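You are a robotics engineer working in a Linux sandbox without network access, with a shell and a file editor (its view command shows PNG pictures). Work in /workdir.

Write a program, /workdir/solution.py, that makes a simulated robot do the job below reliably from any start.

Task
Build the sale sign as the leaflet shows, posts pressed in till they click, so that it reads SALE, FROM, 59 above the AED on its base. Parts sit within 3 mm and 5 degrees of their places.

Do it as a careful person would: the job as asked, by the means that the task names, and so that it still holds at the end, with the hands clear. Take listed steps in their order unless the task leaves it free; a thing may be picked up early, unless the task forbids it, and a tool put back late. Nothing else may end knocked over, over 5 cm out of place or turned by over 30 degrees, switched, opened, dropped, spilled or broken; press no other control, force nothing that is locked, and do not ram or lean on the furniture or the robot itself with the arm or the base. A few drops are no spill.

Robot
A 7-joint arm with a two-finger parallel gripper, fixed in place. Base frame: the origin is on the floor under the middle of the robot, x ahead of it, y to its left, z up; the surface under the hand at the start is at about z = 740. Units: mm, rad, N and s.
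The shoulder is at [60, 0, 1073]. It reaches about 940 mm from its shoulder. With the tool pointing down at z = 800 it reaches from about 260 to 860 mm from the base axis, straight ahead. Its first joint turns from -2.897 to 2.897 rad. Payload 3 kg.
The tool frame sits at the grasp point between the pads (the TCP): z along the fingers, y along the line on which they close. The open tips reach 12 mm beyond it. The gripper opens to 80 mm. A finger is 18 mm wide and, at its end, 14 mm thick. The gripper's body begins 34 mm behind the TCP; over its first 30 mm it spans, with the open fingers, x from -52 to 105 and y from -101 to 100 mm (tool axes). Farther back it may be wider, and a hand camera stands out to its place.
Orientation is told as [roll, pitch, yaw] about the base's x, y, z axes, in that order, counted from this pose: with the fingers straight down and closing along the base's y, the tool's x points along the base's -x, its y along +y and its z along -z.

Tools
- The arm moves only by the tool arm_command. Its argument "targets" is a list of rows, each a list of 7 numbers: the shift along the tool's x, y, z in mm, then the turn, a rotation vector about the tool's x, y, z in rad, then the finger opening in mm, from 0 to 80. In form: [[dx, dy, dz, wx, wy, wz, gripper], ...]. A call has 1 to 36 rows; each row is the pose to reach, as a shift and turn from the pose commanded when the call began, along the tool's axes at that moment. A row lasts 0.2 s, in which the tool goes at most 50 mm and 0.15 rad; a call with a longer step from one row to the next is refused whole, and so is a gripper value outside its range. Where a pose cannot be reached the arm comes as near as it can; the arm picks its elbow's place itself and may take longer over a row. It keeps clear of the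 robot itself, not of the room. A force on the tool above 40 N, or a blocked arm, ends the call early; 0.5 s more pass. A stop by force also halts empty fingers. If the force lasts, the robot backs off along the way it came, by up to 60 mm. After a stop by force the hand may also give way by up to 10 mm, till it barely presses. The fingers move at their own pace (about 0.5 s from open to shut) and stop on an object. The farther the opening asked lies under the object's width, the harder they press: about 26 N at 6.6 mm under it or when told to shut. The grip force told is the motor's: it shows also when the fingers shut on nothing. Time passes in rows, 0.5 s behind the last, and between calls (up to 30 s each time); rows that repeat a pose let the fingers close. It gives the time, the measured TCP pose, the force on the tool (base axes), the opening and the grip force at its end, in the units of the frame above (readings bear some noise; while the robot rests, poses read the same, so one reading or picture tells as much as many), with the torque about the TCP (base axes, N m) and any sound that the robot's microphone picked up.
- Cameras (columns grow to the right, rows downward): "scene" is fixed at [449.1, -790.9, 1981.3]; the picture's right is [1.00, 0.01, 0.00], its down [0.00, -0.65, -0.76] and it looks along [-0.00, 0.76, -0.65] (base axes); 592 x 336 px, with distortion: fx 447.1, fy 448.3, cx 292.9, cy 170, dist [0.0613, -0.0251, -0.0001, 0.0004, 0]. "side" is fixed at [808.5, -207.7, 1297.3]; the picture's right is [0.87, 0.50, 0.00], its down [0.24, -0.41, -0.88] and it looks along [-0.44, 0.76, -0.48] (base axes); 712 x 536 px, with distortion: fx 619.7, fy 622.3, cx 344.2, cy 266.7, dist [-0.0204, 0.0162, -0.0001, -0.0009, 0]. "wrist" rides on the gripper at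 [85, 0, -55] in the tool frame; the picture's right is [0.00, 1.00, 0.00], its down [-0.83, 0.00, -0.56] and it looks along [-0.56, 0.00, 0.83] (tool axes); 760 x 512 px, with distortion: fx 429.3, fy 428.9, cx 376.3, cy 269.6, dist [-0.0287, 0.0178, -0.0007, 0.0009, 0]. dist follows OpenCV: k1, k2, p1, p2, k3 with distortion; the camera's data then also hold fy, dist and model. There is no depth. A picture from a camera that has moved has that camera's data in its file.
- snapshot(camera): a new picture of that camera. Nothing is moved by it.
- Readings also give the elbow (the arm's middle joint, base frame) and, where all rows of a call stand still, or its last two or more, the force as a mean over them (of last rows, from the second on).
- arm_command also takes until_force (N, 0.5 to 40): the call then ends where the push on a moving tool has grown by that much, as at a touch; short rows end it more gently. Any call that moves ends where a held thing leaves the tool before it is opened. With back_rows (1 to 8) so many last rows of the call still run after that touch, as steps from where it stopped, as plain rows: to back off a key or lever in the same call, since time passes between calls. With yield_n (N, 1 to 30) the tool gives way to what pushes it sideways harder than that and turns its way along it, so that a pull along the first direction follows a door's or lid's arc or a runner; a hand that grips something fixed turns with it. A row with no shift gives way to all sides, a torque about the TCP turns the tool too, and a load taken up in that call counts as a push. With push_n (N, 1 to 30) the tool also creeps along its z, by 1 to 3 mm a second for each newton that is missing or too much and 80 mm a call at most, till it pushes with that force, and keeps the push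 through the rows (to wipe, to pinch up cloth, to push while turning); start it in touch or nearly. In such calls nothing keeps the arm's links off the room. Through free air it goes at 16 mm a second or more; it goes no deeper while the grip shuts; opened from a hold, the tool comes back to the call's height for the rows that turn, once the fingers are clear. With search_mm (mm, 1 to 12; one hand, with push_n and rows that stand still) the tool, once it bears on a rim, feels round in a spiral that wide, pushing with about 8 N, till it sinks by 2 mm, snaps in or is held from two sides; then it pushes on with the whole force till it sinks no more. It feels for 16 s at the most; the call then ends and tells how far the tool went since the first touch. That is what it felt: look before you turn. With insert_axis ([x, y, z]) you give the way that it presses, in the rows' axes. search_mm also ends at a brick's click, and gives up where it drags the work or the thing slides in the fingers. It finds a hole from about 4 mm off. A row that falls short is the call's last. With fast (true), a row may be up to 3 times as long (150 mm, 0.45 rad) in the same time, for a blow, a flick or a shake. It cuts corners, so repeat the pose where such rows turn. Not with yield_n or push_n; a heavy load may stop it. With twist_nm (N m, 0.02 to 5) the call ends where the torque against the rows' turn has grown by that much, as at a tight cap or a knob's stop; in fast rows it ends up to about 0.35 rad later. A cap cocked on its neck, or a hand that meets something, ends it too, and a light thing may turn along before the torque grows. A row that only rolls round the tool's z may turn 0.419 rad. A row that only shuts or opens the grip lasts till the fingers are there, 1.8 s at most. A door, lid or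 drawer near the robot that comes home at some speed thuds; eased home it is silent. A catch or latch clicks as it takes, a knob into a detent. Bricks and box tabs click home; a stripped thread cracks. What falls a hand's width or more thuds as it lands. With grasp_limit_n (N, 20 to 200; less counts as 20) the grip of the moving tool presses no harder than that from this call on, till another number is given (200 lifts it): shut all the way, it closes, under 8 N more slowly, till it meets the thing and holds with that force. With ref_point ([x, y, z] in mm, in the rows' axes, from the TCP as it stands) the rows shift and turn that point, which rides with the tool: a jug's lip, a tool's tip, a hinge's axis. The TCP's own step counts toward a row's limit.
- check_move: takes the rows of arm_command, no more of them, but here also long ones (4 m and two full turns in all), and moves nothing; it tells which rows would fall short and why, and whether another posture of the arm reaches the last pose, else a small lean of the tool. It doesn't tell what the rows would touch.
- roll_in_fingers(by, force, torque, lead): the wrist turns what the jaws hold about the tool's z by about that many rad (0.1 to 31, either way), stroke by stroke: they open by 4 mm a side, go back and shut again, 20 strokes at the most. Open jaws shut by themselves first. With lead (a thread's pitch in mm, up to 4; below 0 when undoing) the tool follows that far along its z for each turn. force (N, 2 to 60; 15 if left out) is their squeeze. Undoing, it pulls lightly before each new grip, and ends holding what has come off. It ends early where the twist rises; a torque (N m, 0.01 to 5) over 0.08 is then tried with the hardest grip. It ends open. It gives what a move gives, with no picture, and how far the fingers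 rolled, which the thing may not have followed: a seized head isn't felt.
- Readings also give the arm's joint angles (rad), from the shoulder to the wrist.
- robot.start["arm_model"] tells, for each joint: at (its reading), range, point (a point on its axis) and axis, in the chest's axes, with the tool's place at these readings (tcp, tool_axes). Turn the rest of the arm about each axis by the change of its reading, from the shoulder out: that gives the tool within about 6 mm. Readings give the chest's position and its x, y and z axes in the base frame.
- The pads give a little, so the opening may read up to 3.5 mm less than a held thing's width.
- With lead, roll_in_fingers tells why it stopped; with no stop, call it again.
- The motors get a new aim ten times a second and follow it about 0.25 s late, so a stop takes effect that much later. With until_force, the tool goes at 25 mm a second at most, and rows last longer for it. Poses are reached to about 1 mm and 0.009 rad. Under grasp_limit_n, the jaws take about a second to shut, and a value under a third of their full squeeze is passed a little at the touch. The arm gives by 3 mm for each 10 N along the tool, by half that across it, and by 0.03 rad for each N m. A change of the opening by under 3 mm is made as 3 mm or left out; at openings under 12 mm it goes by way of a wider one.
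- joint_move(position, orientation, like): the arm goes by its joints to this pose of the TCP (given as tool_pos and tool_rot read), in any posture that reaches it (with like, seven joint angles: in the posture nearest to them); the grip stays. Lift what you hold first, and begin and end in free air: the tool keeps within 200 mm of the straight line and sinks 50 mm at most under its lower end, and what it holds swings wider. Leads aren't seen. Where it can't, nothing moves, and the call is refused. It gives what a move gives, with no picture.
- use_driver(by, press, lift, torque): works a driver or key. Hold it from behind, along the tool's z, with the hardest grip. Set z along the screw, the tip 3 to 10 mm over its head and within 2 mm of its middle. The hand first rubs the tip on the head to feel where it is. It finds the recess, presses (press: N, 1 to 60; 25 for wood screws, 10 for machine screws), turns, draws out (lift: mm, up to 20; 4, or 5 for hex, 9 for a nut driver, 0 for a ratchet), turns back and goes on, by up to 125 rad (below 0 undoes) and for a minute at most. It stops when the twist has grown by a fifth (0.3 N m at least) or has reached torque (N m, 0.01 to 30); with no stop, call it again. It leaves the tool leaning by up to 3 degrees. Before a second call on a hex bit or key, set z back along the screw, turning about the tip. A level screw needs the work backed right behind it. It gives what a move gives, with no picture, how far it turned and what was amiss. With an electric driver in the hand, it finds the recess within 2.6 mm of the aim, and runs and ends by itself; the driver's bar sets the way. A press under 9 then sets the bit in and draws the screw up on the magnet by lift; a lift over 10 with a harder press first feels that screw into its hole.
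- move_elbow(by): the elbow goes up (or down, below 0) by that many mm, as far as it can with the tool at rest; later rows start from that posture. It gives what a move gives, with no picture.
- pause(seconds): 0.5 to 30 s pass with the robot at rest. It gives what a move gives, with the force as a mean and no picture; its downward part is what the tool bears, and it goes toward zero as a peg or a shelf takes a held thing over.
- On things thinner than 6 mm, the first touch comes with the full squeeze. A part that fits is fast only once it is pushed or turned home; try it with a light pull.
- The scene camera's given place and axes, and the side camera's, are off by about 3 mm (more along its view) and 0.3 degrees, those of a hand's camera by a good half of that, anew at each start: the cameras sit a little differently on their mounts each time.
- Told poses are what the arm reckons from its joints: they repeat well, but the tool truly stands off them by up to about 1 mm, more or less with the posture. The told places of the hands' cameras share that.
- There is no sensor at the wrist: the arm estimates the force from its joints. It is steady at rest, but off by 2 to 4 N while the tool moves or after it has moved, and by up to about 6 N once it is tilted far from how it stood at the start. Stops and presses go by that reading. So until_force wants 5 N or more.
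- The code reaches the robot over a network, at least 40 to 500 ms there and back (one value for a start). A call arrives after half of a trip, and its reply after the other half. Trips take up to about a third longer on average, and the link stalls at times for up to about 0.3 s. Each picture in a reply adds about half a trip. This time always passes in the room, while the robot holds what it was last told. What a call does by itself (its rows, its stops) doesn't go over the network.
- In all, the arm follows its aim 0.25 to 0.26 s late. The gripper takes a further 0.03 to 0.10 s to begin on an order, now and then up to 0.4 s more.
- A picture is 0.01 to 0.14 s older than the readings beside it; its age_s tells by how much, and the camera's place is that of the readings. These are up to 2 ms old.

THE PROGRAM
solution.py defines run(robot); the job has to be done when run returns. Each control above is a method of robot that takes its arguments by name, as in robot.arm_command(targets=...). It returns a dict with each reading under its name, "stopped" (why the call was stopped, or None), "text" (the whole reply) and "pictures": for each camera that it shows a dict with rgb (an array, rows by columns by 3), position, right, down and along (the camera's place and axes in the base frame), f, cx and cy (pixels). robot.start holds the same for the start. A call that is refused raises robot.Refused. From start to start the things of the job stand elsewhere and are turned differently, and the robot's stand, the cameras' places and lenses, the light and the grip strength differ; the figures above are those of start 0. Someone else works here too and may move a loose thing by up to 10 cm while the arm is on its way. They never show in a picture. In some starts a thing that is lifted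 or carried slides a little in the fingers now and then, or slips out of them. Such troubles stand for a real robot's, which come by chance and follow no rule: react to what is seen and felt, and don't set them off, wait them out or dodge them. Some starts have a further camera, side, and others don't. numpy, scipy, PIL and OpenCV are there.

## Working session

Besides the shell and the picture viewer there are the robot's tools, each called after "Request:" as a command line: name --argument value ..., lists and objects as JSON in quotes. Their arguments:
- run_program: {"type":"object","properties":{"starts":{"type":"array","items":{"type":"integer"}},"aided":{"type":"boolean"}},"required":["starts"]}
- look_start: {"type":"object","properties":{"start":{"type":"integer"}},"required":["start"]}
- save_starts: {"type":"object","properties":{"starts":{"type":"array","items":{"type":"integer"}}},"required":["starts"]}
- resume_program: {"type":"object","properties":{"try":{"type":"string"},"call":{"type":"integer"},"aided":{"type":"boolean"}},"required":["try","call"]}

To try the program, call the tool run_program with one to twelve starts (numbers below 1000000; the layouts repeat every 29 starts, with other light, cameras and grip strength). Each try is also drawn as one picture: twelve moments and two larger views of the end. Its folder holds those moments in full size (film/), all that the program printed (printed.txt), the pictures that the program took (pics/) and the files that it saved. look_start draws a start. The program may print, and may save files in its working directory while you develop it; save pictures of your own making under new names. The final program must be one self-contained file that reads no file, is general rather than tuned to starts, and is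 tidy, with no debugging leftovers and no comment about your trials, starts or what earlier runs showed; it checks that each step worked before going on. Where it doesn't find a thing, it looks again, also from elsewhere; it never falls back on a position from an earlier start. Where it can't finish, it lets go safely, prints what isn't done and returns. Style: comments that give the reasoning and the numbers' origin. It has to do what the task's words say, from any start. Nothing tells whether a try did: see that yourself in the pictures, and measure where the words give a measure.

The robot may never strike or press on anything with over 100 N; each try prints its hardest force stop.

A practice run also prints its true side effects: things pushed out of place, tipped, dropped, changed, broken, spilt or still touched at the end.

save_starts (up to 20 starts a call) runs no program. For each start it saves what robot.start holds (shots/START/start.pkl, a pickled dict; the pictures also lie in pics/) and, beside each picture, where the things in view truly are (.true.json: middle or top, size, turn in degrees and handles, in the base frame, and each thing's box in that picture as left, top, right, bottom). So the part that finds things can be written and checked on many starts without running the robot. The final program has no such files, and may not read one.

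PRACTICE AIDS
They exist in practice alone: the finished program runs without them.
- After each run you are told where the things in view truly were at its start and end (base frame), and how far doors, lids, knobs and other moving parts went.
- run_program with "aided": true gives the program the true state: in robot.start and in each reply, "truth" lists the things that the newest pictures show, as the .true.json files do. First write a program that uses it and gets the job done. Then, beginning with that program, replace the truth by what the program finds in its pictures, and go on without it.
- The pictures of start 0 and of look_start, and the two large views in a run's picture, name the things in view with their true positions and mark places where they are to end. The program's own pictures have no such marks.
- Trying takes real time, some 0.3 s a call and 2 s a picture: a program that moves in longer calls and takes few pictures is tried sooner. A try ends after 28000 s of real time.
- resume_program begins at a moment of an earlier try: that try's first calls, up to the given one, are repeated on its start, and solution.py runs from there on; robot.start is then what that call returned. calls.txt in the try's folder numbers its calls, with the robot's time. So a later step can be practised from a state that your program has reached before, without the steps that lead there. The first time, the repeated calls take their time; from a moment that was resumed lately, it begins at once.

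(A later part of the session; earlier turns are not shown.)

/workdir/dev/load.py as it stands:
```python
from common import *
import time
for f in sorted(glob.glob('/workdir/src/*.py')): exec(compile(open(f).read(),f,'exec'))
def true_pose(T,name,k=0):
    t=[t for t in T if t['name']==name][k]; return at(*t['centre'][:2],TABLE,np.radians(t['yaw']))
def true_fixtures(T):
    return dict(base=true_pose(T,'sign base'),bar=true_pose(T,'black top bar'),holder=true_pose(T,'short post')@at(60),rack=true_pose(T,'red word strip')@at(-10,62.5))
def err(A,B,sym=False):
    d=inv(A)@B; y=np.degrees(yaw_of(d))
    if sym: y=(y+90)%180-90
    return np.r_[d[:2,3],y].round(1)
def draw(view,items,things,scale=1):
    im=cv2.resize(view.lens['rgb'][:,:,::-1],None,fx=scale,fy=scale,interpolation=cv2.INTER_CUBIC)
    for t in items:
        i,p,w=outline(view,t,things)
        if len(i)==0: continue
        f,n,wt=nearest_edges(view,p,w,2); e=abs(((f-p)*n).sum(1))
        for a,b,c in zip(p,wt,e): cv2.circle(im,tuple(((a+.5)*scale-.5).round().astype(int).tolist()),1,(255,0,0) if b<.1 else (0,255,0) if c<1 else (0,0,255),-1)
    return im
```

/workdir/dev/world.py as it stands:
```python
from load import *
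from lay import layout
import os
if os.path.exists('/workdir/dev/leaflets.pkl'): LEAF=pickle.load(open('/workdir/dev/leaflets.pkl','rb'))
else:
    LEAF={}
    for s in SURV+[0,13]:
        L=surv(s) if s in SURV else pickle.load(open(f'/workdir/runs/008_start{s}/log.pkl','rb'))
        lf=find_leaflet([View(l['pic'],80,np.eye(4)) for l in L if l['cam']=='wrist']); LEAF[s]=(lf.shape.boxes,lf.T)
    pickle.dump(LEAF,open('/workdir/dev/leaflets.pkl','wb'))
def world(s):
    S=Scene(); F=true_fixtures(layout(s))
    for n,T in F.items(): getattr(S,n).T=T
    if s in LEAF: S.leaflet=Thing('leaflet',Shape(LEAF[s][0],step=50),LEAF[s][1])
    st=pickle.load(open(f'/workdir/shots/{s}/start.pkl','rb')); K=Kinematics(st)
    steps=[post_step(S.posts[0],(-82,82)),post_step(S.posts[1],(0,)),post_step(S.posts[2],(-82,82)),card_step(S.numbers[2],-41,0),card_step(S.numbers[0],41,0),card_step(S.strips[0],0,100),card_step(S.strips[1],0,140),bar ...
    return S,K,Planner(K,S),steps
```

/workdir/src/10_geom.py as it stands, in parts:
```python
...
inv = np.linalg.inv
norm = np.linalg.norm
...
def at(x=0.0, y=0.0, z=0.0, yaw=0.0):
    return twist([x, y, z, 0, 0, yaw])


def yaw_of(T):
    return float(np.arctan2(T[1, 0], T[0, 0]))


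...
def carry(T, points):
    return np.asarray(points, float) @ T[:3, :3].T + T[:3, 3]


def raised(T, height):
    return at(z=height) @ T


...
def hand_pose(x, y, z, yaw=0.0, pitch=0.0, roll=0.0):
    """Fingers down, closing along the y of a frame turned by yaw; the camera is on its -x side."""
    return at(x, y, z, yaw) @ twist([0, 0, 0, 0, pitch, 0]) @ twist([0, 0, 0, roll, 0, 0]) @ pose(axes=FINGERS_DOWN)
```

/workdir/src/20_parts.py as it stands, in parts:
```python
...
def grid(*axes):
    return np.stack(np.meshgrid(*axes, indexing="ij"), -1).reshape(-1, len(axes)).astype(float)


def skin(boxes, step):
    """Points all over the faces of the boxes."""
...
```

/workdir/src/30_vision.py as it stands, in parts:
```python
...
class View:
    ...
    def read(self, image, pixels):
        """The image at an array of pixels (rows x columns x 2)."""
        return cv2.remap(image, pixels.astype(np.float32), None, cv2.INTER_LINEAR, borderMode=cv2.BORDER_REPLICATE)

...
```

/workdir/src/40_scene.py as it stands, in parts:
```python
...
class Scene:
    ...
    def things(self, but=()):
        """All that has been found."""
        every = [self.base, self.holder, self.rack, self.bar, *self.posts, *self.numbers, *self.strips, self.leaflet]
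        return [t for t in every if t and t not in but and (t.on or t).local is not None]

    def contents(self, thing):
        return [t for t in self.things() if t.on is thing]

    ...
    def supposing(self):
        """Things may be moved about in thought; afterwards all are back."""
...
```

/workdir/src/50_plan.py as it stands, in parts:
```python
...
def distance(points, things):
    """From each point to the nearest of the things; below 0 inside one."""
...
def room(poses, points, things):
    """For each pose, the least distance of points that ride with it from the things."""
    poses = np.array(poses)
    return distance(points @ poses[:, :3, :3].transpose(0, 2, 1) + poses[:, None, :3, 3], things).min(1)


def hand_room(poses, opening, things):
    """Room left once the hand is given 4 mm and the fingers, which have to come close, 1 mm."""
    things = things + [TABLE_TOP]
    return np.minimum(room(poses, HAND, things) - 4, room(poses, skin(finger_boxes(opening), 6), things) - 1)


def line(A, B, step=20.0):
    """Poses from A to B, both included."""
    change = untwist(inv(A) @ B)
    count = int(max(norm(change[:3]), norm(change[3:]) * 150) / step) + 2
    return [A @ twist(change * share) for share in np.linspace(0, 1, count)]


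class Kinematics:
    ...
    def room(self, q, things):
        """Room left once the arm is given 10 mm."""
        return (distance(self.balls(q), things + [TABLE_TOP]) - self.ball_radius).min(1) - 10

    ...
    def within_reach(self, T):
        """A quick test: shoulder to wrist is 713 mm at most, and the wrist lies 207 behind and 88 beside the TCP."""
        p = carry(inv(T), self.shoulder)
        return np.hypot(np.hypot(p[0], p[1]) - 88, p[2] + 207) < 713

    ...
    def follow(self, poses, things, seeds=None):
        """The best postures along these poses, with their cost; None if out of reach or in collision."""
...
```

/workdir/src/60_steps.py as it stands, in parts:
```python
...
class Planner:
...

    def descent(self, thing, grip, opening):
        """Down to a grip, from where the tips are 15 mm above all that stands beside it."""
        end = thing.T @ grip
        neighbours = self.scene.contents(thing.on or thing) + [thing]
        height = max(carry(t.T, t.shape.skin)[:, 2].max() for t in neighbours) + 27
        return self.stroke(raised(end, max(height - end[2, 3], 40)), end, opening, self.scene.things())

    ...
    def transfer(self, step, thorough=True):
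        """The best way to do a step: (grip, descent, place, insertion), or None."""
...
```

```bash
cd /workdir; cat >> src/60_steps.py <<'E'

    def handles(self, thing):
        """Where a thing can be taken hold of to slide it: (grip, opening, pressed from above)."""
        def grips(xs, y, height, opening):
            return [(hand_pose(x, y, height, flip), opening, False) for x in xs for flip in (0, np.pi)]

        scene = self.scene
        if thing is scene.rack:     # by its front rails, the hand's body just above the strips
            return grips((10, -35, 55), SLOTS[0], RAIL_TOP + 7, 38)
        if thing is scene.base:
            return grips((0, -41, 41), 0, BASE_TOP - 4, 60)
        if thing is scene.holder:
            return grips((0, -30, -60, 30, 60), 0, HOLDER_TOP - 3, 58)
        # A bar that lies beyond all grips is drawn in under the two fingertips, the hand leaning.
        tips = [(hand_pose(0, 0, 16, yaw, lean) @ at(-9 * np.sign(lean), 0, -12), 60, True)
                for lean in (0.25, -0.25, 0.4, -0.4, 0.55, -0.55, 0.7) for yaw in (-np.pi / 2, np.pi / 2)]
        return grips((0, -40, 40, -75, 75), 0, 15, 44) + tips

    def slide(self, thing, descent, grip, opening, goal):
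        """Whether the hand can take the thing from that descent to the goal, and rise there."""
        others = self.scene.things(but=[thing] + self.scene.contents(thing))
        poses = [T @ grip for T in line(thing.T, goal)]
        poses.append(raised(poses[-1], 30))
        return (hand_room(poses, opening, others).min() >= 0
                and self.kinematics.follow(line(descent.top, descent.end, 40) + poses, others, descent.posture) is not None)

    def shift(self, thing, good, goals=None):
        """The least slide of a thing after which good() holds: (descent, opening, pressed, goal), or None."""
        scene, shoulder = self.scene, self.kinematics.shoulder[:2]
        handles = [(self.descent(thing, grip, opening, 3 * pressed), grip, opening, pressed)
                   for grip, opening, pressed in self.handles(thing)]
        handles = [h for h in handles if h[0]]
        if goals is None:
            turn = 0.4 if thing is scene.bar else 0.2
            changes = grid(np.arange(-150, 151, 15), np.arange(-150, 151, 15), np.arange(-2, 3) * turn)
            changes = changes[np.argsort(norm(changes * (1, 1, 160), axis=1))]
            goals = [at(x, y) @ thing.T @ at(yaw=yaw) for x, y, yaw in changes if np.hypot(x, y) <= 150]
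            goals = [T for T in goals if norm(T[:2, 3] - shoulder) < norm(thing.T[:2, 3] - shoulder) + 1]
        moving = [thing] + scene.contents(thing)
        points = np.vstack([carry(inv(thing.T) @ t.T, t.shape.skin[::3]) for t in moving])
        others = scene.things(but=moving)
        need = min(10, room([thing.T], points, others)[0] - 1)
        for goal in goals if handles else ():
            if room([goal], points, others)[0] < need:
                continue
            with scene.supposing():
                thing.T = goal
                useful = good()
            if useful and room(line(thing.T, goal, 10), points, others).min() >= need:
                for descent, grip, opening, pressed in handles:
                    if self.slide(thing, descent, grip, opening, goal):
                        return descent, opening, pressed, goal
        return None
E
python - <<'E'
s=open('/workdir/src/60_steps.py').read()
s=s.replace('''    def descent(self, thing, grip, opening):
        """Down to a grip, from where the tips are 15 mm above all that stands beside it."""
        end = thing.T @ grip
''','''    def descent(self, thing, grip, opening, short=0):
        """Down to a grip (or so far short of it), from where the tips are 15 mm above all that stands beside it."""
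        end = raised(thing.T @ grip, short)
''')
s=s.replace("poses = [T @ grip for T in line(thing.T, goal)]","poses = [T @ inv(thing.T) @ descent.end for T in line(thing.T, goal)]").replace("def slide(self, thing, descent, grip, opening, goal)","def slide(self, thing, descent, opening, goal)").replace("self.slide(thing, descent, grip, opening, goal)","self.slide(thing, descent, opening, goal)").replace("3 * pressed), grip, opening, pressed)","3 * pressed), opening, pressed)").replace("for descent, grip, opening, pressed in handles:","for descent, opening, pressed in handles:")
s=s.replace('''    def handles(self''','''    def roomy(self, step):
        """Whether a plain grip would do for this step even 12 mm farther out, so that a slide need not be exact."""
        carrier = step.part.on or step.part
        outward = carrier.T[:2, 3] - self.kinematics.shoulder[:2]
        plain = dataclasses.replace(step, grips=[grip for grip in step.grips if grip[0] < 0.7])
        with self.scene.supposing():
            carrier.T = at(*outward * 12 / norm(outward)) @ carrier.T
            if not any(self.kinematics.within_reach(step.part.T @ grip) for _, grip in plain.grips):
                return False
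        return self.transfer(plain, thorough=False) is not None

    def handles(self''')
open('/workdir/src/60_steps.py','w').write(s)
E
cat > dev/t_shift.py <<'E'
from world import *
def show(n,th,r,t0):
    if r is None: print('   ',n,'NONE','%.0fs'%(time.time()-t0)); return
    print('   ',n,(r[3][:2,3]-th.T[:2,3]).round(),'yaw %.2f'%yaw_of(inv(th.T)@r[3]),'pressed',r[2],'lean %.2f'%np.arccos(-r[0].end[2,2]),'%.0fs'%(time.time()-t0),flush=True)
def built(S,steps,n):
    for st,pl in zip(steps[:n],[at(-82,0,34),at(0,0,34),at(82,0,34)]+[s.places[0] for s in steps[3:]]): st.part.on,st.part.local=S.base,pl
for s in (0,2,3,8,9,13,16,19,21,24,27):
    S,K,P,steps=world(s); print(s)
    if s in(2,13,24):
        def good():
            with S.supposing():
                built(S,steps,7); return P.roomy(steps[7])
        t0=time.time(); show('bar early',S.bar,P.shift(S.bar,good),t0)
    if s==19: S.base.T=at(-20,-25)@S.base.T
    built(S,steps,3)
    def good():
        with S.supposing():
            for st in steps[3:7]:
                if not P.roomy(st): return False
                st.part.on,st.part.local=S.base,st.places[0]
        return True
    def good2(): return all(K.within_reach(st.part.T@st.grips[0][1]) or K.within_reach(st.part.T@st.grips[1][1]) for st in steps[3:5]) and good()
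    t0=time.time(); show('rack',S.rack,P.shift(S.rack,good2),t0)
    if s in(2,13,24):
        built(S,steps,7); t0=time.time(); show('bar late',S.bar,P.shift(S.bar,lambda:P.roomy(steps[7])),t0)
E
export OMP_NUM_THREADS=1; timeout 570 python dev/t_shift.py
```

```text
0
    rack [-45. -60.] yaw 0.20 pressed False lean 0.00 1s
2
    bar early NONE 0s
    rack [-45. -45.] yaw 0.20 pressed False lean 0.00 1s
    bar late NONE 0s
3
    rack [  0. -60.] yaw 0.20 pressed False lean 0.00 1s
8
    rack [-15. -45.] yaw 0.20 pressed False lean 0.00 1s
9
    rack [-30. -60.] yaw 0.20 pressed False lean 0.00 1s
13
    bar early NONE 0s
    rack [-30. -60.] yaw 0.20 pressed False lean 0.00 1s
    bar late NONE 0s
16
    rack [  0. -75.] yaw -0.00 pressed False lean 0.00 1s
19
    rack [  0. -45.] yaw 0.20 pressed False lean 0.00 1s
21
    rack [-30. -90.] yaw -0.00 pressed False lean 0.00 1s
24
    bar early NONE 0s
    rack [-30. -45.] yaw 0.00 pressed False lean 0.00 1s
    bar late NONE 0s
27
    rack [  0. -75.] yaw -0.00 pressed False lean 0.00 1s
```

```bash
cd /workdir; sed -i 's/@ at(-9 \* np.sign(lean), 0, -12)/@ at(9 * np.sign(lean), 0, -12)/' src/60_steps.py; sed -i 's/for s in (0,2,3,8,9,13,16,19,21,24,27):/for s in (2,13,24):/' dev/t_shift.py; export OMP_NUM_THREADS=1; timeout 570 python dev/t_shift.py; cat > /tmp/t.py <<'E'
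import sys; sys.path.insert(0,'/workdir/dev')
from world import *
for s in(2,13,24):
    S,K,P,steps=world(s); print(s, distance(carry(S.bar.T,BAR.skin),[S.leaflet]).min(),distance(carry(S.bar.T,BAR.skin),[S.base,S.holder]).min())
    for g,o,p in P.handles(S.bar)[10:]:
        T=raised(S.bar.T@g,3); print('  ',T[:3,2],T[:3,0],K.within_reach(T),[hand_room([T],o,[t])[0].round() for t in (S.leaflet,S.bar,S.holder,S.base)],K.follow([T],[]) is not None)
E
python /tmp/t.py | sed 's/np.float64//g' | grep -v "False \["
```

```text
2
    bar early [-90. -15.] yaw 0.40 pressed True lean 0.70 1s
    rack [-45. -45.] yaw 0.20 pressed False lean 0.00 1s
    bar late [-75. -60.] yaw -0.00 pressed True lean 0.70 0s
13
    bar early NONE 0s
    rack [-30. -60.] yaw 0.20 pressed False lean 0.00 1s
    bar late NONE 0s
24
    bar early [  75. -105.] yaw -0.40 pressed True lean 0.40 5s
    rack [-30. -45.] yaw 0.00 pressed False lean 0.00 1s
    bar late NONE 0s
2 37.63844974455254 103.77614203947606
   [ 0.35  0.54 -0.76] [0.42 0.64 0.64] True [(18.0), (2.0), (18.0), (18.0)] True
13 38.62361163944424 69.8962756645073
   [ 0.34  0.19 -0.92] [0.81 0.45 0.39] True [(18.0), (2.0), (18.0), (18.0)] True
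   [ 0.34  0.19 -0.92] [-0.81 -0.45 -0.39] True [(18.0), (2.0), (0.0), (18.0)] True
   [ 0.46  0.25 -0.85] [0.75 0.41 0.52] True [(18.0), (2.0), (18.0), (18.0)] True
   [ 0.46  0.25 -0.85] [-0.75 -0.41 -0.52] True [(12.0), (2.0), (-13.0), (12.0)] True
   [ 0.56  0.31 -0.76] [0.67 0.37 0.64] True [(18.0), (2.0), (18.0), (18.0)] True
24 33.24492212757198 57.02515305579129
   [ 0.17  0.18 -0.97] [0.67 0.7  0.25] True [(-8.0), (2.0), (18.0), (18.0)] True
   [ 0.17  0.18 -0.97] [-0.67 -0.7  -0.25] True [(18.0), (2.0), (18.0), (15.0)] True
   [ 0.27  0.28 -0.92] [0.64 0.66 0.39] True [(11.0), (2.0), (18.0), (18.0)] True
   [ 0.27  0.28 -0.92] [-0.64 -0.66 -0.39] True [(18.0), (2.0), (18.0), (3.0)] True
   [ 0.36  0.38 -0.85] [0.59 0.61 0.52] True [(18.0), (2.0), (18.0), (18.0)] True
   [ 0.36  0.38 -0.85] [-0.59 -0.61 -0.52] True [(12.0), (2.0), (12.0), (-5.0)] True
   [ 0.45  0.46 -0.76] [0.53 0.55 0.64] True [(18.0), (2.0), (18.0), (18.0)] True
```

```bash
cd /workdir; python - <<'E'
s=open('/workdir/src/60_steps.py').read()
i=s.index('    def roomy'); j=s.index('    def handles')
s=s[:i]+'''    def roomy(self, step, limit):
        """Whether a grip that costs less than the limit would do, with 10 mm of reach to spare: a slide is not exact."""
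        spot = step.part.T[:2, 3] - self.kinematics.shoulder[:2]
        farther = at(*spot * 10 / norm(spot)) @ step.part.T
        grips = [(cost, grip) for cost, grip in step.grips if cost < limit and self.kinematics.within_reach(farther @ grip)]
        return self.transfer(dataclasses.replace(step, grips=grips), thorough=False) is not None

'''+s[j:]
s=s.replace('''            turn = 0.4 if thing is scene.bar else 0.2
            changes = grid(np.arange(-150, 151, 15), np.arange(-150, 151, 15), np.arange(-2, 3) * turn)
''','''            turn, step = (0.3, 18) if thing is scene.bar else (0.2, 14)
            changes = grid(np.arange(-12, 13) * step, np.arange(-12, 13) * step, np.arange(-2, 3) * turn)
''').replace("if np.hypot(x, y) <= 150]","if np.hypot(x, y) <= 12 * step]")
open('/workdir/src/60_steps.py','w').write(s)
s=open('/workdir/dev/t_shift.py').read()
s=s.replace("P.roomy(steps[7])","P.roomy(steps[7],LIM)").replace("P.roomy(st)","P.roomy(st,.7)").replace("for s in (2,13,24):","for s,LIM in itertools.product((2,13,24),(.7,2.4,4)):").replace("print(s)","print(s,LIM)")
open('/workdir/dev/t_shift.py','w').write(s)
E
export OMP_NUM_THREADS=1; timeout 570 python dev/t_shift.py | grep -v rack
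```

```text
2 0.7
    bar early [-126.    0.] yaw 0.30 pressed True lean 0.70 3s
    bar late [-72. -54.] yaw -0.00 pressed True lean 0.70 0s
2 2.4
    bar early [-108.    0.] yaw 0.30 pressed True lean 0.70 2s
    bar late [-36. -54.] yaw 0.30 pressed True lean 0.70 0s
2 4
    bar early [-90.   0.] yaw 0.30 pressed True lean 0.70 1s
    bar late [-18. -54.] yaw 0.30 pressed True lean 0.70 0s
13 0.7
    bar early NONE 0s
    bar late NONE 0s
13 2.4
    bar early NONE 0s
    bar late NONE 0s
13 4
    bar early NONE 0s
    bar late NONE 0s
24 0.7
    bar early [  72. -108.] yaw -0.30 pressed True lean 0.40 5s
    bar late NONE 0s
24 2.4
    bar early [  36. -108.] yaw 0.00 pressed True lean 0.25 12s
    bar late NONE 0s
24 4
    bar early [ 18. -90.] yaw 0.00 pressed True lean 0.25 20s
    bar late NONE 0s
```

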